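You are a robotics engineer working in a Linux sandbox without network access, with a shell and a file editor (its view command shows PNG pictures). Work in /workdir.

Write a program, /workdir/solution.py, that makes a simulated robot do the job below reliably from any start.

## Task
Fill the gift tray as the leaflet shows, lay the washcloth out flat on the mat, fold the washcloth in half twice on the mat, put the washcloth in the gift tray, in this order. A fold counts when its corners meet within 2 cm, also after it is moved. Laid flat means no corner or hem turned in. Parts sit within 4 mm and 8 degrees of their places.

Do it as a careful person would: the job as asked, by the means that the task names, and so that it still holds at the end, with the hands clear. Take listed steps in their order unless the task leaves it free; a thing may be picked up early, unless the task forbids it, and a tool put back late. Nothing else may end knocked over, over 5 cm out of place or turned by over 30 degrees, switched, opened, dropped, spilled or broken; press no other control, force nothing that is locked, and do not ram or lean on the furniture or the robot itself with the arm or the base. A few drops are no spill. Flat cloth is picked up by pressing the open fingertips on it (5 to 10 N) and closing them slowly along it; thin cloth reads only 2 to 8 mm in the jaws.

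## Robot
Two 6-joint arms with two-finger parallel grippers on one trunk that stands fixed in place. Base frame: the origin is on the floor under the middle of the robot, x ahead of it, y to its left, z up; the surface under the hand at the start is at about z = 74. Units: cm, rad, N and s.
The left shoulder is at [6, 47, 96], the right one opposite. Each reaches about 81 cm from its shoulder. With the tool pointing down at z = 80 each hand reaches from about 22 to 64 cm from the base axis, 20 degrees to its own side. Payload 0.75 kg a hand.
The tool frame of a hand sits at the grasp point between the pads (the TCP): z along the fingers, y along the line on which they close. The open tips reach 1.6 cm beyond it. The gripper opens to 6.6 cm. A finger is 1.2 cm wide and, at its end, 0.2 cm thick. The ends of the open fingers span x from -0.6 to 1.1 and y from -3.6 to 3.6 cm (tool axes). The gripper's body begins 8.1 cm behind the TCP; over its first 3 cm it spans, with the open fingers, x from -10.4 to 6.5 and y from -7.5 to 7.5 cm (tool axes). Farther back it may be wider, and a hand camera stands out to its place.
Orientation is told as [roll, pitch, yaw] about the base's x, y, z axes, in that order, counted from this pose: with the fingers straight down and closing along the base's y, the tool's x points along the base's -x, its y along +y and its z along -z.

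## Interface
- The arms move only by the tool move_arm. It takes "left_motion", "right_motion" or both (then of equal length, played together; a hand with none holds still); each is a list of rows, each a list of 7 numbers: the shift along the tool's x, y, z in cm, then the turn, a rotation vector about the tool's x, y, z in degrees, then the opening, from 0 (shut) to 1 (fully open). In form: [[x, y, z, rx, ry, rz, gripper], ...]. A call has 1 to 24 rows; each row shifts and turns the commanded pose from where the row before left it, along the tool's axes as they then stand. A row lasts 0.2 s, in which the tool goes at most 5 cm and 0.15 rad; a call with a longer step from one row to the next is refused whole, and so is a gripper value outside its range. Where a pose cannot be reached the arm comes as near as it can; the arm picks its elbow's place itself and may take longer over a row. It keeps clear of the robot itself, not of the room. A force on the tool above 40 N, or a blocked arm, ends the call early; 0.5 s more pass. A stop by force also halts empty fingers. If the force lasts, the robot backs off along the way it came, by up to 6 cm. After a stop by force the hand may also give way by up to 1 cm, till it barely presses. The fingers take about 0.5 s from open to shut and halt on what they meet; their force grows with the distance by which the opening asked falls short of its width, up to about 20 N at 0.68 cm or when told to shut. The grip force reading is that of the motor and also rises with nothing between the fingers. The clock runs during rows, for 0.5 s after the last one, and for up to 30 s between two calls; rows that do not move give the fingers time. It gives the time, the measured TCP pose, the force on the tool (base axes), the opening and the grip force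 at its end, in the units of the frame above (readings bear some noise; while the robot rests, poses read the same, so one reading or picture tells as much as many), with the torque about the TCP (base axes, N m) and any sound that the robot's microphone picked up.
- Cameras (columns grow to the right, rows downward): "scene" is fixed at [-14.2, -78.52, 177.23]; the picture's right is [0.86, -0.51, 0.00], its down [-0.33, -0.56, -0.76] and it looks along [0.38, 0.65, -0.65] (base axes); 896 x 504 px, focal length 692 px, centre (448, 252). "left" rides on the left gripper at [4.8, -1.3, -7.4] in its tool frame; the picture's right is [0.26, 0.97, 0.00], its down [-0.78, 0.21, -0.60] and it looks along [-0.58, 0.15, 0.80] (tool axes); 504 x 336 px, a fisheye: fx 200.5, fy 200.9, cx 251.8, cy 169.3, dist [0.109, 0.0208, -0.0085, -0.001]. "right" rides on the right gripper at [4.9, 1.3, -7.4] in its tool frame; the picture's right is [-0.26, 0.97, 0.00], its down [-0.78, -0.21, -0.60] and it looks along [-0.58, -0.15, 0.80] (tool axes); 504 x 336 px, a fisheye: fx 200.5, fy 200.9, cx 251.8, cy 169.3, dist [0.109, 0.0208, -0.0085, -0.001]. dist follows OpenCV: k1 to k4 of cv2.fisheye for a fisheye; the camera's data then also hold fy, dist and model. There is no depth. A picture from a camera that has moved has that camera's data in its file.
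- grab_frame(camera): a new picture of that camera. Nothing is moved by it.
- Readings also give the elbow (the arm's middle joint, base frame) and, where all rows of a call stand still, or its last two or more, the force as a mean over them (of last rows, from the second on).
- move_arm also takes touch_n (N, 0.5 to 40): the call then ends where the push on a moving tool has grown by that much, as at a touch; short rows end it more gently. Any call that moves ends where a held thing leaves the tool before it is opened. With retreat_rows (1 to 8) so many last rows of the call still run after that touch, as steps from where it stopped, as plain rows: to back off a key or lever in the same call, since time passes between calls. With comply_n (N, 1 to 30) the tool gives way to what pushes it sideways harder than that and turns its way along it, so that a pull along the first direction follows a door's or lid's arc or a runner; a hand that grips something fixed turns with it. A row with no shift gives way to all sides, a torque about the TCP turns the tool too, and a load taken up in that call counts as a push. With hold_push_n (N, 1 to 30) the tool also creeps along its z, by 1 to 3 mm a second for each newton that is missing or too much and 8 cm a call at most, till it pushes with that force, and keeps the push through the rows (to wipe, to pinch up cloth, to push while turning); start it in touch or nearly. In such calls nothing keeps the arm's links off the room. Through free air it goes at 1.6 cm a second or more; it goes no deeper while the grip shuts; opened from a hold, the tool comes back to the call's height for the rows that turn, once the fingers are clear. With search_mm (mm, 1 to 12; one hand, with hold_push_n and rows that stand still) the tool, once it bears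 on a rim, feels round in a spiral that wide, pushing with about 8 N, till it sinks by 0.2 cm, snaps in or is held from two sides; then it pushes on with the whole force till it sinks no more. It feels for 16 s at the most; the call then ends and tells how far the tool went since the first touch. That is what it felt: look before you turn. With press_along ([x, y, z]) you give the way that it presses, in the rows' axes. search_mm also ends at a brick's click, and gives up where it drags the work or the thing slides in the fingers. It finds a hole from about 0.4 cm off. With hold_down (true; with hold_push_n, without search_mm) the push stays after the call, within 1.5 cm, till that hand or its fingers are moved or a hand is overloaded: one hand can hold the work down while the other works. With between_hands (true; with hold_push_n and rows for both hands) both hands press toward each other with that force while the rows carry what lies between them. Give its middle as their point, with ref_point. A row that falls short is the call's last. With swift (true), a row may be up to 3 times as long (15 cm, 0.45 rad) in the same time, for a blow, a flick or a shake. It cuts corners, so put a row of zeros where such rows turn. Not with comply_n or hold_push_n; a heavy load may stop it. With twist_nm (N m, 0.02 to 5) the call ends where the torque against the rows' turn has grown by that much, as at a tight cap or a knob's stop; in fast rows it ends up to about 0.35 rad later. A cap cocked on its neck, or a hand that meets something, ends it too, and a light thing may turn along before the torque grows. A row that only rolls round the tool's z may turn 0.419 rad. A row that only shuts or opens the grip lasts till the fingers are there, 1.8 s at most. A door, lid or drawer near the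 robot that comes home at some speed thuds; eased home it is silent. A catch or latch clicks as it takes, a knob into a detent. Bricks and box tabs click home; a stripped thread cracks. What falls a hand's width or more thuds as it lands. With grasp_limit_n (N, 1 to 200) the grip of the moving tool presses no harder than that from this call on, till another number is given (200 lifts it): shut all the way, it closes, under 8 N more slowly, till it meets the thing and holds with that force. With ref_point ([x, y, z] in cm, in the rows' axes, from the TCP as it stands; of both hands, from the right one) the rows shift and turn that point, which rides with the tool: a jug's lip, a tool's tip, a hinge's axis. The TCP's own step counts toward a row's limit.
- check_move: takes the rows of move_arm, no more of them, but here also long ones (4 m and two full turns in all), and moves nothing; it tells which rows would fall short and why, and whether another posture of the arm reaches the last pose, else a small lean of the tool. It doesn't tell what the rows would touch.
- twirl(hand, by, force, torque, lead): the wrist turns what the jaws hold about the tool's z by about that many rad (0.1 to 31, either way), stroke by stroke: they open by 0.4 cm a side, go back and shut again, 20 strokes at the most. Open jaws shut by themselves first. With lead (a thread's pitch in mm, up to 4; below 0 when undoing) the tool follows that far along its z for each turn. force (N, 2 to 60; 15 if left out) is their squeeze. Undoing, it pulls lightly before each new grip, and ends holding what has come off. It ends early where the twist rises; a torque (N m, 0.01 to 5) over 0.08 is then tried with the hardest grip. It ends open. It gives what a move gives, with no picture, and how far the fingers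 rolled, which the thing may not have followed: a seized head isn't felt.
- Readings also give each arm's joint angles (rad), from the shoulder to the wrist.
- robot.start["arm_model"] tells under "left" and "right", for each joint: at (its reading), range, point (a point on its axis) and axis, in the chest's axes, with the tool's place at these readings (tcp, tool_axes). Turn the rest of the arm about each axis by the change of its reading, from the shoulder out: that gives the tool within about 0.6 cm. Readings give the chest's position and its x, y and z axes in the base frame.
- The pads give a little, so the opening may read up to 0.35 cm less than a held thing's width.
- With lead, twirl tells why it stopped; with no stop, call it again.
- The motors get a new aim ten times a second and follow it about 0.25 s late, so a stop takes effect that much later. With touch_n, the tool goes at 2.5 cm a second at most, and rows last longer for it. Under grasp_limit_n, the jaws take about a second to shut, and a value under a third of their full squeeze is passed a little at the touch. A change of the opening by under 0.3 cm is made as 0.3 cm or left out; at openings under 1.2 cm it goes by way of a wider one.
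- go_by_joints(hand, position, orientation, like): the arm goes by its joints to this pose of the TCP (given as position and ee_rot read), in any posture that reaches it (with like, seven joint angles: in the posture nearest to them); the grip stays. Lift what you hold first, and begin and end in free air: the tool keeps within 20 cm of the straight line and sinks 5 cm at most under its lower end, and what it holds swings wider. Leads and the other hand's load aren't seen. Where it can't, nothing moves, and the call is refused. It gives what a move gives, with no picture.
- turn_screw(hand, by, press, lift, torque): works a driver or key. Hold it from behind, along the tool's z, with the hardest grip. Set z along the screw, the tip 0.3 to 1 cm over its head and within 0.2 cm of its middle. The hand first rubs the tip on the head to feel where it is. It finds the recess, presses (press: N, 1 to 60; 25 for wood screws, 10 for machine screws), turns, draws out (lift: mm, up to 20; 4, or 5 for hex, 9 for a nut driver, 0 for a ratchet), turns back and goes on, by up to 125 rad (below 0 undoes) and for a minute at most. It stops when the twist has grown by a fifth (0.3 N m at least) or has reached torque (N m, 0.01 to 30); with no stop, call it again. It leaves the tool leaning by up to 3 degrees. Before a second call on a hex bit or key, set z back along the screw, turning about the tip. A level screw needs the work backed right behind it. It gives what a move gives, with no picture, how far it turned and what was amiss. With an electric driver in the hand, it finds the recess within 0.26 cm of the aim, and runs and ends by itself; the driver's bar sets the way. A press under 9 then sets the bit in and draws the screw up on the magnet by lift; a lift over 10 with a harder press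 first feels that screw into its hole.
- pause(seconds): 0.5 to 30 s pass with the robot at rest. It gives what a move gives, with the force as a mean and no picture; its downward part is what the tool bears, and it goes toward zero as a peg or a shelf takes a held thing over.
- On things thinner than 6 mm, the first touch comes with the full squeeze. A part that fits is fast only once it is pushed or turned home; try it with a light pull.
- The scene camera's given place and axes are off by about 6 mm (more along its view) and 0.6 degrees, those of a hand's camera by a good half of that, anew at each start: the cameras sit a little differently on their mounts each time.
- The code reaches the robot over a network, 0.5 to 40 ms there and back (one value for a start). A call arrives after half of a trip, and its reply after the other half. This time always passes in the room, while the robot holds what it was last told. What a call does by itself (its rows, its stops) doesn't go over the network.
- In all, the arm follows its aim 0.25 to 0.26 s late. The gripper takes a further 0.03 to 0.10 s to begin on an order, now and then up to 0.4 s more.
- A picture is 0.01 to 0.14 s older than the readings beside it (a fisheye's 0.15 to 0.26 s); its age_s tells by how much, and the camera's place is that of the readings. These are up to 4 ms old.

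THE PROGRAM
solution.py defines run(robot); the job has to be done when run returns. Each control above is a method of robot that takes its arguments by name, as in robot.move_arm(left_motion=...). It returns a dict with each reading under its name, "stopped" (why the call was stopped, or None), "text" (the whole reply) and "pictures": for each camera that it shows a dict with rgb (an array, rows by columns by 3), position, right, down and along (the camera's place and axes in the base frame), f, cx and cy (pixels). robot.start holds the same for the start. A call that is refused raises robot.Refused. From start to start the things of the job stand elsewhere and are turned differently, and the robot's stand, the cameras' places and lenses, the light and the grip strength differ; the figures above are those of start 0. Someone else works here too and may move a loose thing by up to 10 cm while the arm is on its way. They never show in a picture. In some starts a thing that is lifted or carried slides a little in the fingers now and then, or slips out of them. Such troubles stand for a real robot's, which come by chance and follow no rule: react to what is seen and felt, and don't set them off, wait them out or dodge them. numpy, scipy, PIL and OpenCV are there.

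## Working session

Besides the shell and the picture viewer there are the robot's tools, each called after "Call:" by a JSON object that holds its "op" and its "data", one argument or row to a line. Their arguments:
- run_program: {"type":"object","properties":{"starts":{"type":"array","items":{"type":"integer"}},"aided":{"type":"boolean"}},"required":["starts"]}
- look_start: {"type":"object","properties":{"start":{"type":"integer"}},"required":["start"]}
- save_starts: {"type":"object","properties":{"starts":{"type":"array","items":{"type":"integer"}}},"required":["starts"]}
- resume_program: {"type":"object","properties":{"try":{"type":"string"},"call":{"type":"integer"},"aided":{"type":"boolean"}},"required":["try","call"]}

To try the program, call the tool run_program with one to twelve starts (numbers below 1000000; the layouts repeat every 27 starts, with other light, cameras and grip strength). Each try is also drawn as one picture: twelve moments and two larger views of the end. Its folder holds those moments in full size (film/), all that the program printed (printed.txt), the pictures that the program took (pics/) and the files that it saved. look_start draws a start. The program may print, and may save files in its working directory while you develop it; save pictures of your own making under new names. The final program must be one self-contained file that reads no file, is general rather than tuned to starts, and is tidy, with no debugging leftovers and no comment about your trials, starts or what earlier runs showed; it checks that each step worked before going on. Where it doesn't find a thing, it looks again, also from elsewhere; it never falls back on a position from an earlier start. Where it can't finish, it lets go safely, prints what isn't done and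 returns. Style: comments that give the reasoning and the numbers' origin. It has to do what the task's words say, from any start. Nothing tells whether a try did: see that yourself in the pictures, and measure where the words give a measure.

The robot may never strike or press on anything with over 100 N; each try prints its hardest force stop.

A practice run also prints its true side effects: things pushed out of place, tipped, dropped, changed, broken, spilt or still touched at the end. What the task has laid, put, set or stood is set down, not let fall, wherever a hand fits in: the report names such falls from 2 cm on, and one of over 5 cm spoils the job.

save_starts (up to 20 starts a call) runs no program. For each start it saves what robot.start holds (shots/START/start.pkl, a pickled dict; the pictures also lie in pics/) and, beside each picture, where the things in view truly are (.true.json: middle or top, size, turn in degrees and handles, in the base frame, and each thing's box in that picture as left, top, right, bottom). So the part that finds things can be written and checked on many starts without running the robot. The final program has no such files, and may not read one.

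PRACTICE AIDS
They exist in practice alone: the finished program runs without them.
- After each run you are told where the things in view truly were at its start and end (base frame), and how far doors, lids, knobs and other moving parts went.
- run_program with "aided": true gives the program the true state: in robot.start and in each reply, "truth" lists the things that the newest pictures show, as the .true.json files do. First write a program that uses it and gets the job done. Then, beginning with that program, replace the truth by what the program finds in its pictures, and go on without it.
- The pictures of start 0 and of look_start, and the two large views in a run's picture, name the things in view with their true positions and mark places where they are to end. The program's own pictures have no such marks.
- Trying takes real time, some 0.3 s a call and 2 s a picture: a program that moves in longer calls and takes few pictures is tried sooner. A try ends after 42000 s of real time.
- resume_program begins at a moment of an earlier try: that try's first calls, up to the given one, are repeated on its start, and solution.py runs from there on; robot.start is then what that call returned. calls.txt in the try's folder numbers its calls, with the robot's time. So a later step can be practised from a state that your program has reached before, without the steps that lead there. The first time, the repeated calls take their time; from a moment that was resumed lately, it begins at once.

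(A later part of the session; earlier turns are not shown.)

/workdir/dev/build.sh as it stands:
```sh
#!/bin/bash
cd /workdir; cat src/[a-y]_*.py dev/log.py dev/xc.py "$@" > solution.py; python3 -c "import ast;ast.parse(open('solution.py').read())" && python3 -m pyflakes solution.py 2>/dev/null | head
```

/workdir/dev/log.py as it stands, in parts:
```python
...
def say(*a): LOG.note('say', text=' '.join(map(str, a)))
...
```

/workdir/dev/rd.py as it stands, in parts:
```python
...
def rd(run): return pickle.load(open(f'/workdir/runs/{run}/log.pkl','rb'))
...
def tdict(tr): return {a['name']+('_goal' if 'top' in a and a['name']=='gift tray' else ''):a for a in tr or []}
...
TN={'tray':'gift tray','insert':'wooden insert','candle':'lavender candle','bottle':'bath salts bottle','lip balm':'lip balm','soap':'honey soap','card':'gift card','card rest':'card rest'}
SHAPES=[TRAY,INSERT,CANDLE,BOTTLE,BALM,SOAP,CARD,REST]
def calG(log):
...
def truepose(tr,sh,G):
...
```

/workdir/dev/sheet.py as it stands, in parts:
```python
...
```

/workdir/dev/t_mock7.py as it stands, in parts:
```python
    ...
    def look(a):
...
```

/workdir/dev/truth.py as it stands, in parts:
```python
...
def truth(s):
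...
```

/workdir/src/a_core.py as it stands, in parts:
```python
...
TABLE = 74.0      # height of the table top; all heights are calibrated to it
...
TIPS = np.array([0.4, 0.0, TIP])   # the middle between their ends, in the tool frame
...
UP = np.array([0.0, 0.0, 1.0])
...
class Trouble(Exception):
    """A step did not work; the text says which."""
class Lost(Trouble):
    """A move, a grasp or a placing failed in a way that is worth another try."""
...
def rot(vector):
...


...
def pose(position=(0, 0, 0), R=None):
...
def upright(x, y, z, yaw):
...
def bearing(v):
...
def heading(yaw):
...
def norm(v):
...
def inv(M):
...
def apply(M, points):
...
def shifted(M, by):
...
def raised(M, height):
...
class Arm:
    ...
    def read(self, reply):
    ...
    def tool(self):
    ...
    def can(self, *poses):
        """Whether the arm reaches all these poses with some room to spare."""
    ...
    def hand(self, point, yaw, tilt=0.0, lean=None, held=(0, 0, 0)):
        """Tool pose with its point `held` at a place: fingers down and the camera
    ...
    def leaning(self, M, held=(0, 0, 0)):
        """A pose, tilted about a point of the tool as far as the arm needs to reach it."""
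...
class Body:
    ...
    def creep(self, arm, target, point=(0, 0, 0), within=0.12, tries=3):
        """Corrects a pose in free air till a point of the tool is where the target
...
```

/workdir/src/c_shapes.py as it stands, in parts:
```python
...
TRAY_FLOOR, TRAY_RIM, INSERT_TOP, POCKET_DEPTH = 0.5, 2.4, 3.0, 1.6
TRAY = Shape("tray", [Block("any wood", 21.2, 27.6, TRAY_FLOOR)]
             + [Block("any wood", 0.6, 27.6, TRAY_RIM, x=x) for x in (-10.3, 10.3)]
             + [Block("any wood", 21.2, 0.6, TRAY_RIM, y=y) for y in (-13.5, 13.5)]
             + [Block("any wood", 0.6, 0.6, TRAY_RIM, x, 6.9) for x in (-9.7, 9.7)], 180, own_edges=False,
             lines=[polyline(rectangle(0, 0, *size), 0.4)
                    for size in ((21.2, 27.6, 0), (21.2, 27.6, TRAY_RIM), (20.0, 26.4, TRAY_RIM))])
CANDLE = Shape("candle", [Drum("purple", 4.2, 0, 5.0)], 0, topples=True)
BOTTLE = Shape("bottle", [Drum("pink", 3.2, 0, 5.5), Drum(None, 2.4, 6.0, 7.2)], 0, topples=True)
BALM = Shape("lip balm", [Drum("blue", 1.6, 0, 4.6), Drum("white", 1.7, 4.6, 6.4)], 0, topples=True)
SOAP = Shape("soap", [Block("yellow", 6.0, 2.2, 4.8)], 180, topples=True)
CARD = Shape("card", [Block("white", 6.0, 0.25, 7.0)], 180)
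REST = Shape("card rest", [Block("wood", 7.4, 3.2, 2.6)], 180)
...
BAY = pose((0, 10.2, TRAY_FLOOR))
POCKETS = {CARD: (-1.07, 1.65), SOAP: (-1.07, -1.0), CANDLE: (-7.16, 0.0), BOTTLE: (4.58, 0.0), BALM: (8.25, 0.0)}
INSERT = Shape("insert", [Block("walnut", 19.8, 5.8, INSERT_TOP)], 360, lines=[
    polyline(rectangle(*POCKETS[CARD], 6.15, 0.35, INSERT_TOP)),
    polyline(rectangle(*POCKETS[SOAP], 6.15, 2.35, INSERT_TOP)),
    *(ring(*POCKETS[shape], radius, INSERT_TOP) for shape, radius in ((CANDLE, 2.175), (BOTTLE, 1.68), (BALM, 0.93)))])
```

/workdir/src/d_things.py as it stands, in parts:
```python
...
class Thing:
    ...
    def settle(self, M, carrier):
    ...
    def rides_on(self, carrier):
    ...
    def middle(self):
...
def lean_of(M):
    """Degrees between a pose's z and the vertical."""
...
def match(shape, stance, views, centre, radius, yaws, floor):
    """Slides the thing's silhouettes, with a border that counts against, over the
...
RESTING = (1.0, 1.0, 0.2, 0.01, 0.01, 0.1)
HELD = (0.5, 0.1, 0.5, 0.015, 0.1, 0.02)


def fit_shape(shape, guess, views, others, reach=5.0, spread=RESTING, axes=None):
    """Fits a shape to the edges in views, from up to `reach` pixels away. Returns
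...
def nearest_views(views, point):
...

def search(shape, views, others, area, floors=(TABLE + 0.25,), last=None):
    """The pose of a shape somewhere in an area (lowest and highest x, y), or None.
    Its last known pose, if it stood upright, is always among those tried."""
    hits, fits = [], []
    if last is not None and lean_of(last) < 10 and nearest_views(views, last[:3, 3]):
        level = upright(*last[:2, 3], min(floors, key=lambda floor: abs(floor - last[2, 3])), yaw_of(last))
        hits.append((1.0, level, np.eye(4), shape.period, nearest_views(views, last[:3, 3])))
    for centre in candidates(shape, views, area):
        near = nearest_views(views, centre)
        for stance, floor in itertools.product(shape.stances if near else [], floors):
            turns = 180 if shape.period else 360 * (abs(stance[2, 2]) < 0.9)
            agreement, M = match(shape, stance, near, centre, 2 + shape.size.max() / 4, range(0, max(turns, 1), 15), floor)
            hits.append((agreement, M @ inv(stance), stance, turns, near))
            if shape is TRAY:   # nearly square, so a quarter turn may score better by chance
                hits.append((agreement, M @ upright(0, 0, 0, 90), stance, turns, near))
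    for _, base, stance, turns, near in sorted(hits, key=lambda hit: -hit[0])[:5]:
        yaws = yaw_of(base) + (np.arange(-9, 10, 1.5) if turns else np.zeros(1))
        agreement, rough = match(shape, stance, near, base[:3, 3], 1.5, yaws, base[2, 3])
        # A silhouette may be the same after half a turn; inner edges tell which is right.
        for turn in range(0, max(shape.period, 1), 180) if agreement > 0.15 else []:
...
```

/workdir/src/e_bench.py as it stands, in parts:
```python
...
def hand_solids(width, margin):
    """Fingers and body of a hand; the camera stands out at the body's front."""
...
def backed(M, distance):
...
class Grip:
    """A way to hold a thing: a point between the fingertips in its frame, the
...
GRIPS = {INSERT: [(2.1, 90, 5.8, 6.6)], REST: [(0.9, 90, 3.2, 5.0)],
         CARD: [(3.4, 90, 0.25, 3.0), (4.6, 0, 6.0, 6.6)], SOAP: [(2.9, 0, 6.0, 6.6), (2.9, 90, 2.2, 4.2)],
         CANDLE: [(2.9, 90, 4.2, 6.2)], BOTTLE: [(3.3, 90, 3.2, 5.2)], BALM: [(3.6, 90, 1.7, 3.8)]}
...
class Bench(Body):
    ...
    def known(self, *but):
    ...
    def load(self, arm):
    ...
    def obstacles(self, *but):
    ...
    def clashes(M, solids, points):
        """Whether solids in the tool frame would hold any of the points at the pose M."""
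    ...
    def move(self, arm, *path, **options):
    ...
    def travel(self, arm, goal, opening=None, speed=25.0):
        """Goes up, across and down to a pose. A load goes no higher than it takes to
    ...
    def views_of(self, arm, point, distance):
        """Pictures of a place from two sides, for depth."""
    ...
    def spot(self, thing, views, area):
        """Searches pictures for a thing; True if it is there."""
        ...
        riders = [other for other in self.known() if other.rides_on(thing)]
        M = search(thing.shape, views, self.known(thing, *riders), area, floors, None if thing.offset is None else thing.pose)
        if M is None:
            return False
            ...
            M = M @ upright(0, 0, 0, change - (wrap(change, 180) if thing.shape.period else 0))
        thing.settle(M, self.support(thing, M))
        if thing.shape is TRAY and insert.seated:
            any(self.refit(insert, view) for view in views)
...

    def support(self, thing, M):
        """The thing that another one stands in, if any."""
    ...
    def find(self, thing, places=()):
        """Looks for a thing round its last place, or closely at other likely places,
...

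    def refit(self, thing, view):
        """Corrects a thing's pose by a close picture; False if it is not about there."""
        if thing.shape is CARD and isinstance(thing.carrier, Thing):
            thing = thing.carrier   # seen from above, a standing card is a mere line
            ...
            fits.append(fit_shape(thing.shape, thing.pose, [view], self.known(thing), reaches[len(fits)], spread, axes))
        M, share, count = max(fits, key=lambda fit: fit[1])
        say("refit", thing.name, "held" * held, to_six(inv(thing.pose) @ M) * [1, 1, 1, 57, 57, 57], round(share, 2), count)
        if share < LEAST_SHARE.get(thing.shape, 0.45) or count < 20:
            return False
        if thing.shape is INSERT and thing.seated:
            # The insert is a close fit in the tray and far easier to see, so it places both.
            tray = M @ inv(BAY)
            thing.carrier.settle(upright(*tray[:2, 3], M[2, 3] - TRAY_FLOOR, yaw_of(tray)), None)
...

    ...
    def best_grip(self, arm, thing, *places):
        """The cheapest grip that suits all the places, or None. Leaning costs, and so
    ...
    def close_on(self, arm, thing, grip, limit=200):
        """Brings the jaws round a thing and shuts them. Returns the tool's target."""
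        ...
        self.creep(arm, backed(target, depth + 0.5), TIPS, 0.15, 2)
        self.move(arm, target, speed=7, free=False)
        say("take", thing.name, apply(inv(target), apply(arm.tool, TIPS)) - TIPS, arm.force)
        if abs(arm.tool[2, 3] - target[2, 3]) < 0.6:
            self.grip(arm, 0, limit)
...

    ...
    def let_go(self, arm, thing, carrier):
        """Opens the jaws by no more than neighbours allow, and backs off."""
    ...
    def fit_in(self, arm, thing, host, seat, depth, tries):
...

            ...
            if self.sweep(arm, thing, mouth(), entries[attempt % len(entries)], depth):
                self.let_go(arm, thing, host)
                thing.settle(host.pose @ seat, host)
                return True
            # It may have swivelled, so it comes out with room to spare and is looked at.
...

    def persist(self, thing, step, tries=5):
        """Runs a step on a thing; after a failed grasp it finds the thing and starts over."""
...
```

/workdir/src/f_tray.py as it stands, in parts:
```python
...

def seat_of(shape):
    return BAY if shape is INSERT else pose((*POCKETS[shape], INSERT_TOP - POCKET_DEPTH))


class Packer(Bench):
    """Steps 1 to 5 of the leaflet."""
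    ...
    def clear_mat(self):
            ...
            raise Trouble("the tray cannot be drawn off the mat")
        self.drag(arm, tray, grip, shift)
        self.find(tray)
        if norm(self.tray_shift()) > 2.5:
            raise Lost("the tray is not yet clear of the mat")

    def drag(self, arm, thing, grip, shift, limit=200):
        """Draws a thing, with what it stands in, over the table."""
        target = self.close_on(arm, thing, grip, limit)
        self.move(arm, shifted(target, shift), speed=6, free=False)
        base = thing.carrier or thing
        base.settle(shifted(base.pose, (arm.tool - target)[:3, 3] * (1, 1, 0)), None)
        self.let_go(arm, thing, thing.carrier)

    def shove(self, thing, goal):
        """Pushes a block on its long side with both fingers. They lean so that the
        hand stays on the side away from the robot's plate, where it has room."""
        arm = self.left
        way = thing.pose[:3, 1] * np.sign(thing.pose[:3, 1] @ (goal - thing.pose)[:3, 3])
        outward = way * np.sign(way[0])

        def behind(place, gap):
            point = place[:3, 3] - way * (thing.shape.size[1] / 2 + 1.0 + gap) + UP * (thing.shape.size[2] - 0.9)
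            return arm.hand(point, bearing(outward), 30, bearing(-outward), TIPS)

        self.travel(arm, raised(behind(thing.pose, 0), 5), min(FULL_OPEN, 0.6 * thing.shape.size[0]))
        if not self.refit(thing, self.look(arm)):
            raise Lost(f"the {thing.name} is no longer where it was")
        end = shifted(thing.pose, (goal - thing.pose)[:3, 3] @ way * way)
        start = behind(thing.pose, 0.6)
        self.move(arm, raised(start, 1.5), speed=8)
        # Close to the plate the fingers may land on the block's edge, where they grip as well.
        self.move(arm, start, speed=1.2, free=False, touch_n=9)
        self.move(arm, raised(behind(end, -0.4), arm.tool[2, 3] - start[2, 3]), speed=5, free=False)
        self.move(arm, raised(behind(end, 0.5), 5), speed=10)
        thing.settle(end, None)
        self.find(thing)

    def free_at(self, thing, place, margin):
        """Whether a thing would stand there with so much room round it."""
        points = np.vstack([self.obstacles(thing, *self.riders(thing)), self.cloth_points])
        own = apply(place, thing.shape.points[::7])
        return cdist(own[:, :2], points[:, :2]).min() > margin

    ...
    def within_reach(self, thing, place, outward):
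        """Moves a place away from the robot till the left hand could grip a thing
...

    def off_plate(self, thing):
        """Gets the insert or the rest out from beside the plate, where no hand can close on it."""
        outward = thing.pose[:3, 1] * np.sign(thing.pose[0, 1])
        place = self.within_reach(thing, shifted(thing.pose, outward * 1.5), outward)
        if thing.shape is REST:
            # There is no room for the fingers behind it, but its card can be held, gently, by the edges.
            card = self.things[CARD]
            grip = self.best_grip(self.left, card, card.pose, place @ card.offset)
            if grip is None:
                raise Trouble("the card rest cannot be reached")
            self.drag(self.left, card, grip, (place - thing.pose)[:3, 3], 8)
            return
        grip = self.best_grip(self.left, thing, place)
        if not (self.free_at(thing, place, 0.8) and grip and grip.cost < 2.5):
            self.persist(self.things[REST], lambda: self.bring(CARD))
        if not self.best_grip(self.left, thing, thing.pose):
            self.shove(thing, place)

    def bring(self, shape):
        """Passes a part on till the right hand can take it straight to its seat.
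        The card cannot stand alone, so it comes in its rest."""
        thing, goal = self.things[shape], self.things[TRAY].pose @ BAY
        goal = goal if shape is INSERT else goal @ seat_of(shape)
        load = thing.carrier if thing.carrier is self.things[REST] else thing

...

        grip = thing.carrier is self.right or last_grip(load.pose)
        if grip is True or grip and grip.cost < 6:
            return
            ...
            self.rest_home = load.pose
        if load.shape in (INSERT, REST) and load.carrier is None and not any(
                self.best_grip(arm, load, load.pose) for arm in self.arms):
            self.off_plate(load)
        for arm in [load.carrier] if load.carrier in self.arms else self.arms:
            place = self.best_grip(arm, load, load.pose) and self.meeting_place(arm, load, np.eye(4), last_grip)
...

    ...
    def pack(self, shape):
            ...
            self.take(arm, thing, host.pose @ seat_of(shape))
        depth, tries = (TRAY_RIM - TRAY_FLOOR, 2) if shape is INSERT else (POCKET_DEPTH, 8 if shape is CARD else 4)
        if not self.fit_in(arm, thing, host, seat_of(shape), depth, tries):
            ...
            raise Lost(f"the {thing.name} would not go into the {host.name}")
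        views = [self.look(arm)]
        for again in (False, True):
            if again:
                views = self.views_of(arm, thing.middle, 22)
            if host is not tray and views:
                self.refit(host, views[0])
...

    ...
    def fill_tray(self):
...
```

```bash
cd /workdir; cat dev/truth.py dev/mv.py; python3 - <<'EOF'
exec(open('/workdir/dev/truth.py').read())
for s in range(27):
    t=truth(s)
    f=lambda n:'%5.1f %5.1f %4.0f'%(*t[n]['centre'][:2],t[n].get('yaw',0))
    print(s,'ins',f('wooden insert'),'| rest',f('card rest'),'| tray',f('gift tray'),'| cloth',t['washcloth']['centre'][:2])
EOF
python3 dev/mv.py 013_start146 40 150 0.3 | head -20;  python3 dev/mv.py 013_start141 95 150 0.3 | head -20
```

```text
import json
def truth(s):
    d={}
    for c in ('left','right','scene'):
        for a in json.load(open(f'/workdir/shots/{s%27}/pics/000_{c}.true.json'))['things']:
            d[a['name']+('_goal' if 'top' in a and a['name']=='gift tray' else '')]=a
    if 'mat' not in d: d['mat']={'top':[49.4,9,74.2],'guess':1}
    return d
exec(open('/workdir/dev/rd.py').read())
# truth changes over a run: mv.py RUN [lo hi] [min]
run=sys.argv[1]; lo,hi=(int(sys.argv[2]),int(sys.argv[3])) if len(sys.argv)>3 else (0,9999); mn=float(sys.argv[4]) if len(sys.argv)>4 else 1.0
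log=rd(run); last={}; n=0
for nm,k,r in log:
    if nm=='note': continue
    if nm!='start': n+=1
    o=[]
    for name,a in tdict(r.get('truth')).items():
        if 'centre' not in a: continue
        c=np.array(a['centre'])
        if name in last and (norm(c-last[name][0])>mn or abs(a.get('tilt',0)-last[name][2])>8) and lo<=n<=hi: o.append(f"{name.split()[-1]} {last[name][0].round(1)}@{last[name][1]}>{c.round(1)} y{a.get('yaw',0):.0f} t{a.get('tilt',0):.0f}")
        last[name]=(c,n,a.get('tilt',0))
    if o: print(n,'; '.join(o))
0 ins  23.1  39.9  -87 | rest  31.5  41.1 -108 | tray  37.8 -21.3 -111 | cloth [54.1, 40.4]
1 ins  28.0  31.2  -89 | rest  38.0  21.9  -63 | tray  40.0 -38.2  -88 | cloth [50.0, 19.1]
2 ins  23.2  37.4   91 | rest  38.7  42.2  -93 | tray  42.8 -43.3    2 | cloth [47.0, 37.1]
3 ins  25.4  30.3  -87 | rest  34.7  33.5 -125 | tray  38.8 -28.6 -154 | cloth [44.3, 29.6]
4 ins  32.7  44.0  -84 | rest  44.1  38.5  -57 | tray  55.7 -30.6 -150 | cloth [56.4, 37.8]
5 ins  28.3  20.6  -87 | rest  34.2  39.7  -63 | tray  45.0 -24.3   85 | cloth [56.3, 35.9]
6 ins  34.5  20.3  -64 | rest  21.9  31.3 -100 | tray  36.4 -34.5   23 | cloth [49.2, 31.4]
7 ins  24.0   8.3  -84 | rest  35.6  15.7 -111 | tray  44.0 -43.5   -1 | cloth [48.3, 18.1]
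8 ins  29.8  11.8  118 | rest  31.7  29.1 -120 | tray  47.2 -35.2   30 | cloth [51.5, 18.5]
9 ins  27.3  10.1  105 | rest  38.1  29.2 -110 | tray  44.5 -37.8  150 | cloth [55.4, 18.0]
10 ins  25.6  29.6  -87 | rest  36.0  33.9  -78 | tray  44.6 -36.6  -21 | cloth [48.6, 19.3]
11 ins  22.9  22.8  -92 | rest  35.7  22.1 -104 | tray  34.9 -35.0   18 | cloth [47.4, 22.3]
12 ins  33.6  21.5  -79 | rest  48.5  23.5 -118 | tray  55.2 -41.1 -123 | cloth [57.8, 19.9]
13 ins  29.9  41.4  -86 | rest  46.0  45.6 -118 | tray  52.0 -37.7  -20 | cloth [50.8, 29.9]
14 ins  34.8  20.6   78 | rest  29.5  41.1  -71 | tray  40.7 -28.6   -9 | cloth [55.1, 30.4]
15 ins  24.6  35.1  -90 | rest  36.5  37.4  -85 | tray  43.8 -26.4  -67 | cloth [54.7, 29.5]
44 tray [ 34.8 -34.8  75.4]@43>[ 45.8 -48.1  75.2] y17 t0; candle [ 41.4 -40.6  77.1]@43>[ 52.3 -54.   77. ] y17 t0; bottle [ 30.3 -35.7  78.3]@43>[ 41.3 -49.   78.1] y17 t0; balm [ 38.9 -33.   77.9]@43>[ 49.9 -46.3  77.7] y18 t0; soap [ 33.3 -43.2  77. ]@43>[ 44.2 -56.5  76.9] y25 t0
134 insert [22.9 22.8 75.5]@133>[28.1 22.5 75.5] y-92 t0; card [35.7 22.1 78.3]@133>[38.  21.5 78.5] y-104 t31; rest [35.7 22.1 75.3]@133>[36.5 21.9 75.9] y-104 t29
135 card [38.  21.5 78.5]@134>[35.5 22.1 78.3] y-103 t0; rest [36.5 21.9 75.9]@134>[35.5 22.1 75.3] y-103 t0
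150 insert [28.1 22.5 75.5]@149>[28.  22.1 76.9] y-93 t0
95 insert [ 38.6 -29.2  77.4]@94>[ 38.7 -29.2  76.8] y24 t3
96 insert [ 38.7 -29.2  76.8]@95>[ 38.8 -29.2  76. ] y24 t0
108 card [21.9 31.5 78.3]@107>[27.2 30.6 78.8] y-101 t25; rest [21.9 31.4 75.3]@107>[25.8 30.7 75.9] y-101 t25
109 card [27.2 30.6 78.8]@108>[24.9 31.  78.3] y-100 t1; rest [25.8 30.7 75.9]@108>[24.9 30.9 75.3] y-100 t0
116 card [24.9 31.  78.3]@115>[24.  31.2 78.5] y-100 t9; rest [24.9 30.9 75.3]@115>[24.4 31.  75.5] y-100 t7
117 card [24.  31.2 78.5]@116>[24.6 31.1 78.3] y-100 t0
131 rest [24.5 31.  75.3]@130>[24.2 31.1 75.3] y-100 t0
132 card [24.3 31.1 78.3]@131>[27.7 30.4 78.5] y-100 t1; rest [24.2 31.1 75.3]@131>[27.7 30.5 75.3] y-100 t0
143 card [27.5 30.6 78.3]@142>[27.7 30.5 79.8] y-99 t2; rest [27.5 30.5 75.3]@142>[27.6 30.4 76.8] y-99 t0
146 card [27.7 30.4 79.9]@145>[29.9  0.3 78.9] y-70 t1; rest [27.7 30.3 76.9]@145>[29.9  0.2 75.9] y-70 t1
149 card [29.8  0.2 78.9]@148>[30.  -0.3 78.5] y-70 t0; rest [29.9  0.2 75.9]@148>[30.  -0.3 75.5] y-70 t0Traceback (most recent call last):
  File "<stdin>", line 5, in <module>
  File "<stdin>", line 4, in <lambda>
KeyError: 'card rest'
```

```bash
cd /workdir; python3 - <<'EOF'
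p='src/f_tray.py'; s=open(p).read()
a=s.index('    def drag(self'); b=s.index('    def free_at(self')
s=s[:a]+'''    def drag(self, arm, thing, grip, shift, limit=200):
        """Draws a thing, with what it stands in, over the table."""
        target = self.close_on(arm, thing, grip, limit)
        self.move(arm, shifted(target, shift), speed=6, free=False)
        base = thing.carrier or thing
        base.settle(shifted(base.pose, (arm.tool - target)[:3, 3] * (1, 1, 0)), None)
        self.let_go(arm, thing, thing.carrier)
        self.find(base)

    def shoving(self, thing, place, way, gap):
        """The pose in which both fingertips are about to push a block across its length:
        in the insert's widest pocket, or else behind it. They lean so that the hand stays on
        the side away from the robot's plate."""
        wall = (*POCKETS[SOAP], 0) if thing.shape is INSERT else (0, 0, 0)
        wall = apply(place, wall) + way * (1.15 if thing.shape is INSERT else -thing.shape.size[1] / 2)
        outward = way * np.sign(way[0])
        point = wall - way * (0.65 + gap) + UP * (thing.shape.size[2] - 0.9)
        return self.left.hand(point, bearing(outward), 20, bearing(-outward), TIPS)

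    def shove(self, thing, goal):
        arm = self.left
        way = thing.pose[:3, 1] * np.sign(thing.pose[:3, 1] @ (goal - thing.pose)[:3, 3])
        self.travel(arm, raised(self.shoving(thing, thing.pose, way, 0.5), 4), 3.6)
        if not self.refit(thing, self.look(arm)):
            raise Lost(f"the {thing.name} is no longer where it was")
        way = thing.pose[:3, 1] * np.sign(thing.pose[:3, 1] @ way)
        start, end = self.shoving(thing, thing.pose, way, 0.5), shifted(thing.pose, (goal - thing.pose)[:3, 3] @ way * way)
        self.move(arm, raised(start, 1.6), speed=8)
        self.creep(arm, raised(start, 1.4), TIPS, 0.15, 2)
        # Fingers that land on the block's top draw it along by friction.
        self.move(arm, start, speed=2, free=False, touch_n=9)
        self.move(arm, raised(self.shoving(thing, end, way, -0.4), min(0.5, arm.tool[2, 3] - start[2, 3])), speed=5, free=False)
        self.move(arm, shifted(arm.tool, -0.4 * way), shifted(arm.tool, 5 * UP - 0.4 * way), speed=10)
        thing.settle(end, None)
        self.find(thing)

'''+s[b:]
s=s.replace('''        self.drag(arm, tray, grip, shift)
        self.find(tray)
''','''        self.drag(arm, tray, grip, shift)
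''')
a=s.index('    def off_plate(self'); b=s.index('    def bring(self')
s=s[:a]+'''    def off_plate(self, thing):
        """Gets the insert or the rest out from beside the plate, where no hand can close on it."""
        arm, outward = self.left, thing.pose[:3, 1] * np.sign(thing.pose[0, 1])
        place = self.within_reach(thing, shifted(thing.pose, outward * 1.5), outward)
        if thing.shape is REST:
            # There is no room for the fingers behind it, but its card can be held. The grip is
            # gentle and low, or the rest would tip, and by the faces as soon as they are in reach.
            card, shift = self.things[CARD], (place - thing.pose)[:3, 3]
            options = [Grip(UP * 2.7, closing + flip, width, opening, tilt) for _, closing, width, opening in GRIPS[CARD]
                       for tilt in (0, 15, -15, 25, -25) for flip in (0, 180)]
            for grip in options:
                M = card.pose @ grip.tool
                if arm.can(shifted(M, -0.7 * outward), backed(M, 7), shifted(M, shift)):
                    return self.drag(arm, card, grip, shift, 8)
            raise Trouble("the card rest cannot be reached")
        grip = self.best_grip(arm, thing, place)
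        in_the_way = self.clashes(self.shoving(thing, place, outward, 0), hand_solids(3.6, 1.5), self.obstacles(thing))
        if in_the_way or not (self.free_at(thing, place, 1.5) and grip and grip.cost < 2.5):
            self.persist(self.things[REST], lambda: self.bring(CARD))
        if not self.best_grip(arm, thing, thing.pose):
            self.shove(thing, place)

'''+s[b:]
s=s.replace("if grip is True or grip and grip.cost < 6:","if grip is True or grip and grip.cost < 3.5:")
s=s.replace('''        if load.shape in (INSERT, REST) and load.carrier is None and not any(
                self.best_grip(arm, load, load.pose) for arm in self.arms):
            self.off_plate(load)
''','''        for _ in range(3 if load.shape in (INSERT, REST) and load.carrier is None else 0):
            if not any(self.best_grip(arm, load, load.pose) for arm in self.arms):
                self.off_plate(load)
''')
open(p,'w').write(s)
p='src/e_bench.py'; s=open(p).read()
s=s.replace('''        self.move(arm, target, speed=7, free=False)
        say("take", thing.name, apply(inv(target), apply(arm.tool, TIPS)) - TIPS, arm.force)
        if abs(arm.tool[2, 3] - target[2, 3]) < 0.6:''','''        self.move(arm, target, speed=3, free=False, touch_n=20)
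        say("take", thing.name, apply(inv(target), apply(arm.tool, TIPS)) - TIPS, arm.force)
        if (inv(target) @ arm.tool)[2, 3] > -0.6:''')
open(p,'w').write(s)
EOF
cat dev/t_mock7.py dev/mock.py
```

```text
import sys,os,time; sys.path.insert(0,'/workdir/dev'); sys.path.insert(0,'/workdir'); os.chdir('/tmp')
import solution as S, numpy as np, traceback
from mock import Mock
from truth import truth
N=[int(a) for a in sys.argv[1:]] or range(27)
for n in N:
    m=Mock(S,n); S.LOG=S.Logged(m); S.G=np.eye(4); p=S.Packer(S.LOG); p.mat=S.upright(*S.LOG.truth['mat']['top'],0)
    for a in p.arms: a.lag={1:np.zeros(6),-1:np.zeros(6)}; a.lose_aim()
    T=p.things; missing=[sh.name for sh in T if S.TN[sh.name] not in S.LOG.truth]
    if missing: print(n,'missing',missing); continue
    for sh in (S.TRAY,S.INSERT,S.REST): T[sh].settle(S.tpose(sh.name),None)
    for sh in S.GIFTS: T[sh].settle(S.tpose(sh.name),T[S.TRAY])
    T[S.CARD].settle(S.tpose('card'),T[S.REST])
    w=S.LOG.truth.get('washcloth')
    if w: 
        import cv2
        hull=np.float32(w['corners'])[:,:2].copy(); g=S.level_grid((19,-70),(70,70),1.0,0).reshape(-1,3)
        g=g[[cv2.pointPolygonTest(hull,(float(x),float(y)),False)>0 for x,y,_ in g]]; p.cloth_points=np.vstack([g+[0,0,z] for z in (74.5,76,77.5)])
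    def look(a):
        a.view=S.View(m.start['pictures'][a.name],a.tool@a.mount(),a); return a.view
    p.look=look; p.refit=lambda *a:True; p.find=lambda *a:None; p.seated=lambda *a:True
    ev=[]
    close=p.close_on
    def co(arm,thing,g,limit=200):
        m.held[arm.name]=g.width-0.05
        ev.append(f'{arm.name[0]}:{thing.name[:6]}'+(f'/{g.cost:.1f}' if g.cost>0.4 else '')); return close(arm,thing,g,limit)
    p.close_on=co
    sd=p.set_down; p.set_down=lambda a,t,g:(ev.append(f'>{g[0,3]:.0f},{g[1,3]:.0f},{S.yaw_of(g):.0f}'),sd(a,t,g))
    po=p.shove; p.shove=lambda i,g:(ev.append(f'push {i.pose[0,3]:.1f}>{g[0,3]:.1f}'),po(i,g))
    lo=p.lookout
    def lk(a,t,h,mo):
        r=lo(a,t,h,mo); o=(S.inv(mo)@r)[:3,3]; ev.append(f'({o[0]:.0f},{o[1]:.0f}{"h" if o[2]>3 else ""})'); return r
    p.lookout=lk
    ev.append('shift '+str(p.tray_shift()[:2])); t0=time.process_time()
    try: p.fill_tray()
    except Exception as e: ev.append('EXC '+(repr(e) if isinstance(e,S.Trouble) else traceback.format_exc()[-600:]))
    print(n,' '.join(ev),'t',round(m.t),'cpu',round(time.process_time()-t0),[e[1]['text'] for e in S.LOG.log if e[0]=='note' and 'LOST' in e[1].get('text','')][:2],flush=True)
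"""Kinematics-only stand-in for the robot: catches exceptions and reach problems offline."""
import sys; sys.path.insert(0,'/workdir/dev')
import numpy as np
from mont import load; from truth import truth
from scipy.spatial.transform import Rotation as Rot
class Mock:
    class Refused(Exception): pass
    def __init__(s,S,n):
        s.S=S; s.start=dict(load(n%27)); t=truth(n); s.tr=[dict(a,name=k.replace('_goal','')) for k,a in t.items()]; s.start['truth']=s.tr
        s.arms={h:S.Arm(h,s.start) for h in ('left','right')}; s.cmd={h:a.nominal(a.q) for h,a in s.arms.items()}; s.t=0; s.w={h:6.6 for h in s.arms}; s.hook=None; s.held={}
    def reply(s):
        r=dict(stopped=None,text='',time=s.t,truth=s.tr,pictures={})
        for h,a in s.arms.items():
            M=a.nominal(a.q); r[h+'_position']=M[:3,3].tolist(); r[h+'_ee_rot']=Rot.from_matrix(M[:3,:3]@s.S.DOWN_AXES).as_euler('xyz').tolist()
            r[h+'_joint angles']=np.insert(a.q,2,0).tolist(); r[h+'_contact_force']=[0,0,0]; r[h+'_gripper_width']=max(s.w[h],s.held.get(h,0.4)); r[h+'_gripper_force']=10
        return r
    def move_arm(s,left_motion=None,right_motion=None,**k):
        for h,rows in (('left',left_motion),('right',right_motion)):
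            if rows is None: continue
            assert 1<=len(rows)<=24; a=s.arms[h]; n=len(rows)
            for r in rows:
                assert np.linalg.norm(r[:3])<=5 and np.linalg.norm(np.radians(r[3:6]))<=0.15 or np.allclose(r[3:5],0),r
                s.cmd[h]=s.cmd[h]@s.S.from_six(np.r_[r[:3],np.radians(r[3:6])]); a.q=a.invert(s.cmd[h],a.q); s.w[h]=r[6]*6.6
                e=np.linalg.norm(s.S.to_six(s.S.inv(a.nominal(a.q))@s.cmd[h]))
                if e>0.1 or (a.q<a.range[:,0]).any() or (a.q>a.range[:,1]).any() or abs(a.q[3])>1.5 or a.q[4]<0.12: print('   !!',h,s.cmd[h][:3,3].round(),'e',round(e,2),a.q.round(2))
        s.t+=0.2*n+0.5; return s.reply()
    def pause(s,seconds): s.t+=seconds+0.5; return s.reply()
    def grab_frame(s,camera):
        if s.hook: s.hook(s)
        return dict(stopped=None,text='',truth=s.tr,pictures={})
```

```bash
cd /workdir; python3 - <<'EOF'
p='src/e_bench.py'; s=open(p).read()
s=s.replace('''    def refit(self, thing, view):
        """Corrects a thing's pose by a close picture; False if it is not about there."""
''','''    def refit(self, thing, view, swivels=()):
        """Corrects a thing's pose by a close picture; False if it is not about there.
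        A held thing is also tried as if it had swivelled in the jaws by so many degrees."""
''')
s=s.replace('''        M, share, count = max(fits, key=lambda fit: fit[1])
        say("refit"''','''        M, share, count = max(fits, key=lambda fit: fit[1])
        for swivel in swivels:
            guess = view.tool @ pose(R=rot([0, np.radians(swivel), 0])) @ thing.offset
            fit = fit_shape(thing.shape, guess, [view], self.known(thing), 14.0, spread, axes)
            if fit[1] > share + 0.08:
                M, share, count = fit
        say("refit"''')
s=s.replace('''                self.let_go(arm, thing, host)
                thing.settle(host.pose @ seat, host)
                return True''','''                # The tray has come along: the seat is where the part is.
                tray = self.things[TRAY]
                tray.settle(shifted(tray.pose, (thing.pose - host.pose @ seat)[:3, 3] * (1, 1, 0)), None)
                self.let_go(arm, thing, host)
                thing.settle(host.pose @ seat, host)
                return True''')
s=s.replace("            self.refit(thing, self.look(arm))\n        return False","            self.refit(thing, self.look(arm), (-10, 10, -20, 20, -30, 30))\n        return False")
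open(p,'w').write(s)

p='src/d_things.py'; s=open(p).read()
s=s.replace('''HELD = (0.5, 0.1, 0.5, 0.015, 0.1, 0.02)
''','''HELD = (0.5, 0.1, 0.5, 0.015, 0.1, 0.02)
ASKEW = (0.7, 0.7, 0.4, 0.1, 0.1, 0.05)   # with one side on the rim of its seat
''')
s=s.replace('''def search(shape, views, others, area, floors=(TABLE + 0.25,), last=None):
    """The pose of a shape somewhere in an area (lowest and highest x, y), or None.
    Its last known pose, if it stood upright, is always among those tried."""
    hits, fits = [], []
''','''def askew_fits(shape, seat, views, others):
    """Scored poses of a part that hangs in its seat, with one side on the rim."""
    fits = []
    for way, rise in itertools.product(range(0, 360, 90 if shape.period else 60), (0.45, 0.8)):
        half = min(np.abs(heading(way)) @ shape.size, shape.size[:2].max()) / 2
        guess = seat @ pose(UP * (POCKET_DEPTH - rise), rot(heading(way + 90) * min(0.45, rise / half)))
        M, share, _ = fit_shape(shape, guess, views, others, 9.0, ASKEW)
        agreement, _ = match(shape, pose(R=M[:3, :3]), views, M[:3, 3], 0.3, [0], M[2, 3])
        fits.append((agreement + share - 0.1, M))   # in doubt, a part stands straight
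    return fits


def search(shape, views, others, area, floors=(TABLE + 0.25,), last=None, seat=None):
    """The pose of a shape somewhere in an area (lowest and highest x, y), or None. Its
    last known pose, if it stood upright, is always among those tried, and so is its seat."""
    hits, fits = [], []
    if seat is not None and nearest_views(views, seat[:3, 3]):
        fits = askew_fits(shape, seat, nearest_views(views, seat[:3, 3]), others)
''')
open(p,'w').write(s)

p='src/e_bench.py'; s=open(p).read()
s=s.replace('''        M = search(thing.shape, views, self.known(thing, *riders), area, floors, None if thing.offset is None else thing.pose)
''','''        last, seat = None if thing.offset is None else thing.pose, None
        host = self.things[TRAY] if thing is insert else insert
        if thing.shape in SEATS and last is not None and host.rides_on(self.things[TRAY]) | (thing is insert):
            seat = host.pose @ SEATS[thing.shape]
            seat = seat if norm((seat - last)[:2, 3]) < 3 else None
        M = search(thing.shape, views, self.known(thing, *riders), area, floors, last, seat)
''')
open(p,'w').write(s)

p='src/c_shapes.py'; s=open(p).read()
s+='''SEATS = {shape: pose((*place, INSERT_TOP - POCKET_DEPTH)) for shape, place in POCKETS.items()} | {INSERT: BAY}
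'''
open(p,'w').write(s)

p='src/f_tray.py'; s=open(p).read()
s=s.replace('''

def seat_of(shape):
    return BAY if shape is INSERT else pose((*POCKETS[shape], INSERT_TOP - POCKET_DEPTH))
''','')
s=s.replace('seat_of(shape)','SEATS[shape]')
s=s.replace("(TRAY_RIM - TRAY_FLOOR, 2) if","(TRAY_RIM - TRAY_FLOOR, 1) if")
s=s.replace('''        views = [self.look(arm)]
        for again in (False, True):
            if again:
                views = self.views_of(arm, thing.middle, 22)
''','''        # From above, a leaning part looks much like an upright one, so it is seen from the side too.
        views = [self.look(arm)]
        for side in (-8, 8):
            aside = arm.leaning(shifted(arm.tool, side * host.pose[:3, 1] + 2 * UP))
            if len(views) < 2 and arm.can(aside):
                self.travel(arm, aside)
                views.append(self.look(arm))
        for again in (False, True):
            if again:
                views = self.views_of(arm, thing.middle, 22)
''')
open(p,'w').write(s)
EOF
for r in 013_start141 013_start146 013_start153 013_start158; do echo == $r; python3 - $r <<'EOF'
import sys
exec(open('/workdir/dev/rd.py').read())
log=rd(sys.argv[1]); o=[]
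for v_ in [k for n,k,r in log if n=='note' and k['tag']=='view']: pass
tr={};n=0
for nm,k,r in log:
    if nm not in('note','start'): n+=1
    tr={**tr,**tdict(r.get('truth'))}
    if nm=='note' and k['tag']=='view':
        t=[f"{a['name'].split()[-1]}{a['tilt']}" for a in tr.values() if 4<a.get('tilt',0) and a['name']!='washcloth']
        if t: o.append(f"{n}:{','.join(t)}:w{k['width']:.1f}")
print(' '.join(o)[:1500])
EOF
done
```

```text
== 013_start141
235:candle20:w4.1 238:candle21:w4.1 248:candle21:w4.1 251:candle22:w4.1 262:candle28:w4.1 265:candle30:w4.1 277:candle31:w4.1 280:candle32:w4.1 312:candle21:w4.1 315:candle23:w4.1 326:candle20:w4.1 329:candle21:w4.1 342:candle22:w4.1 345:candle24:w4.1 355:candle26:w4.1 358:candle28:w4.1 388:candle23:w4.1 391:candle25:w4.1 403:candle25:w4.1 406:candle27:w4.1 416:candle37:w4.1 419:candle39:w4.1 429:candle38:w4.1 432:candle40:w4.1 438:candle90:w6.6 441:candle90:w6.6 444:candle90:w6.2 478:candle22:w4.1 481:candle24:w4.1 491:candle22:w4.1 494:candle24:w4.1 506:candle30:w4.1 509:candle32:w4.1 520:candle37,soap5:w5.5 523:candle37,soap5:w6.6 526:candle37,soap5:w6.6 529:candle37,soap5:w6.6 532:candle37,soap5:w6.6 535:candle37,soap5:w6.6 538:candle37,soap5:w6.6 541:candle37,soap5:w6.6 544:candle37,soap5:w6.6 547:candle37,soap5:w6.6 550:candle37,soap5:w6.6
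== 013_start146
189:insert6:w6.6 192:insert6:w6.6 195:insert6:w6.6 198:insert6:w6.6 201:insert6:w6.6 204:insert6:w6.6 207:insert6:w6.6
== 013_start153
154:card16:w1.6 157:card16:w6.6 160:card16:w6.6 163:card16:w6.6 170:card16:w5.9 184:card16:w6.6 187:card16:w6.2 196:card16:w4.1 209:card16:w5.5 212:card16:w5.2 221:card16:w3.0 235:card16:w4.4 238:card16:w3.8 246:card16:w1.5 258:card16:w2.9 261:card16:w5.0 268:card16:w3.1
== 013_start158
98:insert5:w5.8 113:insert6:w5.8 157:insert5,bottle90,balm90,soap90:w5.7 160:bottle90,balm90,soap90:w5.7 163:bottle90,balm90,soap90:w6.6 166:bottle90,balm90,soap90:w6.6 170:bottle90,balm90,soap90:w5.7 182:insert6,bottle90,balm90,soap90:w5.8 185:bottle90,balm90,soap90:w5.8 193:bottle90,balm90,soap90:w6.6 196:bottle90,balm90,soap90:w6.6 199:bottle90,balm90,soap90:w6.6 203:bottle90,balm90,soap90:w6.6 206:bottle90,balm90,soap90:w6.6 214:bottle90,balm90,soap90:w5.7 227:insert10,bottle90,balm90,soap90:w6.6 230:insert10,bottle90,balm90,soap90:w6.6 233:insert10,bottle90,balm90,soap90:w6.6 236:insert10,bottle90,balm90,soap90:w6.6 239:insert10,bottle90,balm90,soap90:w6.6 242:insert10,bottle90,balm90,soap90:w6.6 245:insert10,bottle90,balm90,soap90:w6.6 248:insert10,bottle90,balm90,soap90:w6.6 251:insert10,bottle90,balm90,soap90:w6.6 254:insert10,bottle90,balm90,soap90:w6.6 257:insert10,bottle90,balm90,soap90:w6.6 260:insert10,bottle90,balm90,soap90:w6.6 263:insert10,bottle90,balm90,soap90:w6.6 266:insert10,bottle90,balm90,soap90:w6.6 269:insert10,bottle90,balm90,soap90:w6.6 272:insert10,bottle90,balm90,soap90:w6.6 275:insert10,bottle90,balm90,soap90:w6.6 278:insert10,bottle90,balm90,soap90:w6.6 281:insert10,bottle90,balm90,soap90:w6.6 284:insert10,bottle90,balm90,soap90:w6.6 287:insert10,bottle90,balm90,soap90:w6.6
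```

```bash
cd /workdir; cat > dev/t_ask.py <<'EOF'
exec(open('/workdir/dev/rd.py').read())
def say(*a): pass
class R: pass
def bench(log,v,G):
    r=R(); r.start=log[0][2]; b=Packer(r); b.mat=[k for n,k,_ in log if n=='note' and k['tag']=='cal'][0]['mat']
    T=b.things
    T[TRAY].settle(truepose(v.truth,TRAY,G),None)
    for sh in SHAPES[1:]:
        if TN[sh.name] in v.truth:
            M=truepose(v.truth,sh,G); T[sh].settle(M,b.support(T[sh],M))
    return b
def case(run,shape,ns):
    log=rd(run); G=calG(log); V=[v for v in views(log) if v.n in ns]; b=bench(log,V[0],G); t=b.things[shape]
    host=b.things[TRAY if shape is INSERT else INSERT]
    a=V[0].truth[TN[shape.name]]
    if a['tilt']<60: t.settle(host.pose@SEATS[shape],host)
    t0=time.process_time(); ok=b.spot(t,V,(t.middle[:2]-16,t.middle[:2]+16))
    print(run,shape.name,ns,ok,round(search.last[0],2),'mid err',t.middle-apply(G,a['centre']),'tilt',round(lean_of(t.pose),1),'true',a['tilt'],'cpu',round(time.process_time()-t0,1))
    return b,t
def held(run,shape,n,n0):
    log=rd(run); G=calG(log); VV={v.n:v for v in views(log)}; v=VV[n]; v0=VV[n0]; b=bench(log,v,G); t=b.things[shape]; arm=b.right
    arm.errors=v.arm.errors; arm.q=v.q
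    t.carrier=arm; t.offset=inv(v0.tool)@truepose(v0.truth,shape,G); a=v.truth[TN[shape.name]]
    ok=b.refit(t,v,(-10,10,-20,20,-30,30))
    print(run,'held',n,ok,'mid err',t.middle-apply(G,a['centre']),'tilt',round(lean_of(t.pose),1),'true',a['tilt'])
if __name__=='__main__':
    case('013_start146',INSERT,(192,195)); case('013_start153',CARD,(157,160)); case('013_start141',CANDLE,(523,526))
    case('013_start141',CANDLE,(438,441)); case('013_start158',INSERT,(230,233))
    for sh in (BOTTLE,BALM,SOAP): case('013_start158',sh,(163,166))
    log=rd('013_start141'); print([v.n for v in views(log) if 215<v.n<315])
    for n in (235,248,262,277): held('013_start141',CANDLE,n,223)
EOF
python3 dev/t_ask.py
```

```text
013_start146 insert (192, 195) True 1.29 mid err [ 0.05  0.08 -0.09] tilt 6.0 true 6 cpu 0.5
013_start153 card (157, 160) True 0.93 mid err [-0.21  0.38  0.67] tilt 8.3 true 16 cpu 1.1
013_start141 candle (523, 526) True 1.18 mid err [-0.    0.02 -0.29] tilt 28.8 true 37 cpu 0.5
013_start141 candle (438, 441) True 1.3 mid err [ 0.08 -0.05 -0.4 ] tilt 90.0 true 90 cpu 0.3
013_start158 insert (230, 233) True 1.31 mid err [-0.03 -0.09  0.01] tilt 9.7 true 10 cpu 0.5
013_start158 bottle (163, 166) False 0 mid err [-0.  0.  0.] tilt 0.0 true 90 cpu 0.8
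013_start158 lip balm (163, 166) True 1.13 mid err [-0.18  0.29 -0.22] tilt 90.0 true 90 cpu 1.5
013_start158 soap (163, 166) True 1.47 mid err [-0.11  0.02 -0.36] tilt 89.9 true 90 cpu 0.9
[223, 235, 238, 248, 251, 262, 265, 277, 280, 286, 289, 292, 301, 312]
013_start141 held 235 True mid err [ 0.11 -0.   -0.16] tilt 18.4 true 20
013_start141 held 248 True mid err [ 0.07 -0.01 -0.14] tilt 19.2 true 21
013_start141 held 262 True mid err [ 0.08  0.06 -0.21] tilt 28.6 true 28
013_start141 held 277 True mid err [-0.09 -0.03 -0.1 ] tilt 25.6 true 31
```

```bash
cd /workdir; python3 - <<'EOF'
p='src/e_bench.py'; s=open(p).read()
s=s.replace('''        thing.settle(M, self.support(thing, M))
        if thing.shape is TRAY''','''        support = self.support(thing, M)
        if lean_of(M) > 60:   # the pictures tell the height of a lying thing less well than its floor does
            floor = support.pose[2, 3] + TRAY_FLOOR if support else self.floor(M[:3, 3])
            M = raised(M, max(0.0, floor - apply(M, thing.shape.points)[:, 2].min()))
        thing.settle(M, support)
        if thing.shape is TRAY''')
open(p,'w').write(s)
s=open('dev/t_mock7.py').read()
s=s.replace("    try: p.fill_tray()\n","""    LY=os.environ.get('LY')
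    if LY:
        sh={'c':S.CANDLE,'b':S.BOTTLE,'l':S.BALM,'s':S.SOAP}[LY[0]]; pk=p.pack
        def pack(shape):
            if shape is sh and not hasattr(p,'done'):
                p.done=1; rng=np.random.default_rng(n+int(LY[2:] or 0)); 
                for _ in range(100):
                    loc=rng.uniform((-7,-10,0.5),(7,4,0.5)) if LY[1]=='t' else rng.uniform((-14,17,0),(14,22,0))
                    M=T[S.TRAY].pose@S.upright(*loc,rng.uniform(0,360))@sh.stances[-1]
                    o=p.obstacles(T[sh]); o=o[o[:,2]>74.8]
                    if S.cdist(S.apply(M,sh.points),o).min()>0.3: break
                T[sh].settle(M,T[S.TRAY] if LY[1]=='t' else None); ev.clear(); ev.append(f'LYING {loc[:2].round()} at {M[:2,3].round()}')
                r=pk(shape); raise S.Trouble('done')
            return pk(shape)
        p.pack=pack
    try: p.fill_tray()
""")
open('dev/t_mock7.py','w').write(s)
EOF
dev/build.sh dev/e7.py; timeout 550 python3 dev/t_mock7.py 0 2 6 7 11 3 10 15 2>&1 | cut -c1-420
```

```text
0 shift [ 0. -5.] r:tray l:card r >30,0,-108 push 23.1>31.6 l:insert/0.6 >42,0,-87 r:insert/0.6 (-5,10h) r:card (-0,-4) r:soap (0,10) r:candle (-5,-4) r:bottle (0,4) r:lip ba (0,4) l:card r >32,41,-108 t 201 cpu 12 []
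2 shift [0. 0.] push 23.2>30.2 l:insert >30,0,91 r:insert (0,-4) l:card r >30,0,-93 r:card/0.4 (0,4) r:soap (0,10) r:candle (0,4) r:bottle (5,4) r:lip ba (5,4) l:card r >39,42,-93 t 190 cpu 6 []
6 shift [ 5. -4.] r:tray l:insert >30,0,-64 r:insert (-0,-4) l:card l:card r >30,0,-70 r:card (0,4) r:soap (0,-4) r:candle (-0,4) r:bottle (5,4) r:lip ba (5,4) l:card r >27,30,-100 push 27.3>21.9 t 205 cpu 6 []
7 shift [  0. -12.] r:tray l:card r >34,0,-81 push 24.0>27.5 l:insert/1.6 >30,-12,-54 r:insert (0,-4) r:card (0,4) r:soap (-0,-4) r:candle (0,4) r:bottle (5,4) r:lip ba (5,4) l:card r >36,16,-111 t 193 cpu 13 []
11 shift [ 10. -13.] r:tray l:card r >30,0,-74 push 22.9>27.4 l:insert/0.6 >42,0,-62 r:insert/0.7 (0,-4) r:card (0,4) r:soap (0,-4) r:candle (0,4) r:bottle (5,4) r:lip ba (5,4) l:card r >36,22,-104 t 194 cpu 9 []
3 shift [  0. -10.] r:tray l:card r >30,0,-125 push 25.4>27.4 l:insert/0.6 >42,0,-87 r:insert/0.6 (-5,10h) r:card (0,-4) r:soap (0,10) r:candle (-5,-4) r:bottle (0,4) r:lip ba (0,4) l:card r >35,34,-125 t 204 cpu 12 []
10 shift [ 0. -6.] r:tray l:card r >30,0,-78 push 25.6>27.1 l:insert/1.7 >42,-4,93 r:insert (0,-4) r:card (0,-4) r:soap (0,10) r:candle (0,4) r:bottle (5,4) r:lip ba (5,4) l:card r >36,34,-78 t 208 cpu 12 []
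15 shift [  0. -10.] r:tray push 24.6>29.1 l:insert >30,0,-90 r:insert (5,-4) l:card r >30,0,-85 r:card (0,-4) r:soap (-5,10) r:candle (0,4) r:bottle (5,4) r:lip ba (5,4) l:card r >36,37,-85 t 202 cpu 6 []
```

```bash
cd /workdir; for ly in ct bt lt st cb; do echo $ly; LY=$ly timeout 100 python3 dev/t_mock7.py 2 6 13 2>&1 | cut -c1-300; done
```

```text
ct
2 LYING [-3. -6.] at [ 35. -52.] EXC Trouble('the candle could not be handled') t 117 cpu 4 ['LOST the candle cannot be brought within reach', 'LOST the candle cannot be brought within reach']
6 LYING [ 1. -5.] at [ 45. -46.] EXC Trouble('the candle could not be handled') t 123 cpu 4 ['LOST the candle cannot be brought within reach', 'LOST the candle cannot be brought within reach']
13 LYING [-6. -4.] at [ 38. -42.] EXC Trouble('the candle could not be handled') t 123 cpu 5 ['LOST the candle cannot be brought within reach', 'LOST the candle cannot be brought within reach']
bt
2 LYING [-3. -6.] at [ 34. -53.] EXC Trouble('the bottle could not be handled') t 139 cpu 64 ['LOST the bottle cannot be brought within reach', 'LOST the bottle cannot be brought within reach']
6 LYING [ 1. -5.] at [ 47. -47.] EXC Trouble('the bottle could not be handled') t 145 cpu 5 ['LOST the bottle cannot be brought within reach', 'LOST the bottle cannot be brought within reach']
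13 LYING [-6.  3.] at [ 35. -32.] EXC Trouble('the bottle could not be handled') t 146 cpu 6 ['LOST the bottle cannot be brought within reach', 'LOST the bottle cannot be brought within reach']
lt
2 LYING [-3. -6.] at [ 35. -52.] r:lip ba/6.4 >38,0,5 r:lip ba (5,4) EXC Trouble('done') t 207 cpu 8 []
6 LYING [ 1. -5.] at [ 47. -46.] EXC Trouble('the lip balm could not be handled') t 165 cpu 45 ['LOST the lip balm cannot be brought within reach', 'LOST the lip balm cannot be brought within reach']
st
2 LYING [-3. -6.] at [ 37. -47.] EXC Trouble('the soap could not be handled') t 91 cpu 66 ['LOST the soap cannot be brought within reach', 'LOST the soap cannot be brought within reach']
cb
2 LYING [-7. 18.] at [ 31. -28.] r:candle/4.7 >38,0,5 r:candle (0,4) EXC Trouble('done') t 153 cpu 5 []
6 LYING [ 1. 19.] at [ 37. -24.] r:candle/4.8 >38,0,128 r:candle (-0,4) EXC Trouble('done') t 163 cpu 4 []
13 LYING [10. 21.] at [ 60. -24.] EXC Trouble('the candle could not be handled') t 123 cpu 4 ['LOST the candle cannot be brought within reach', 'LOST the candle cannot be brought within reach']
```

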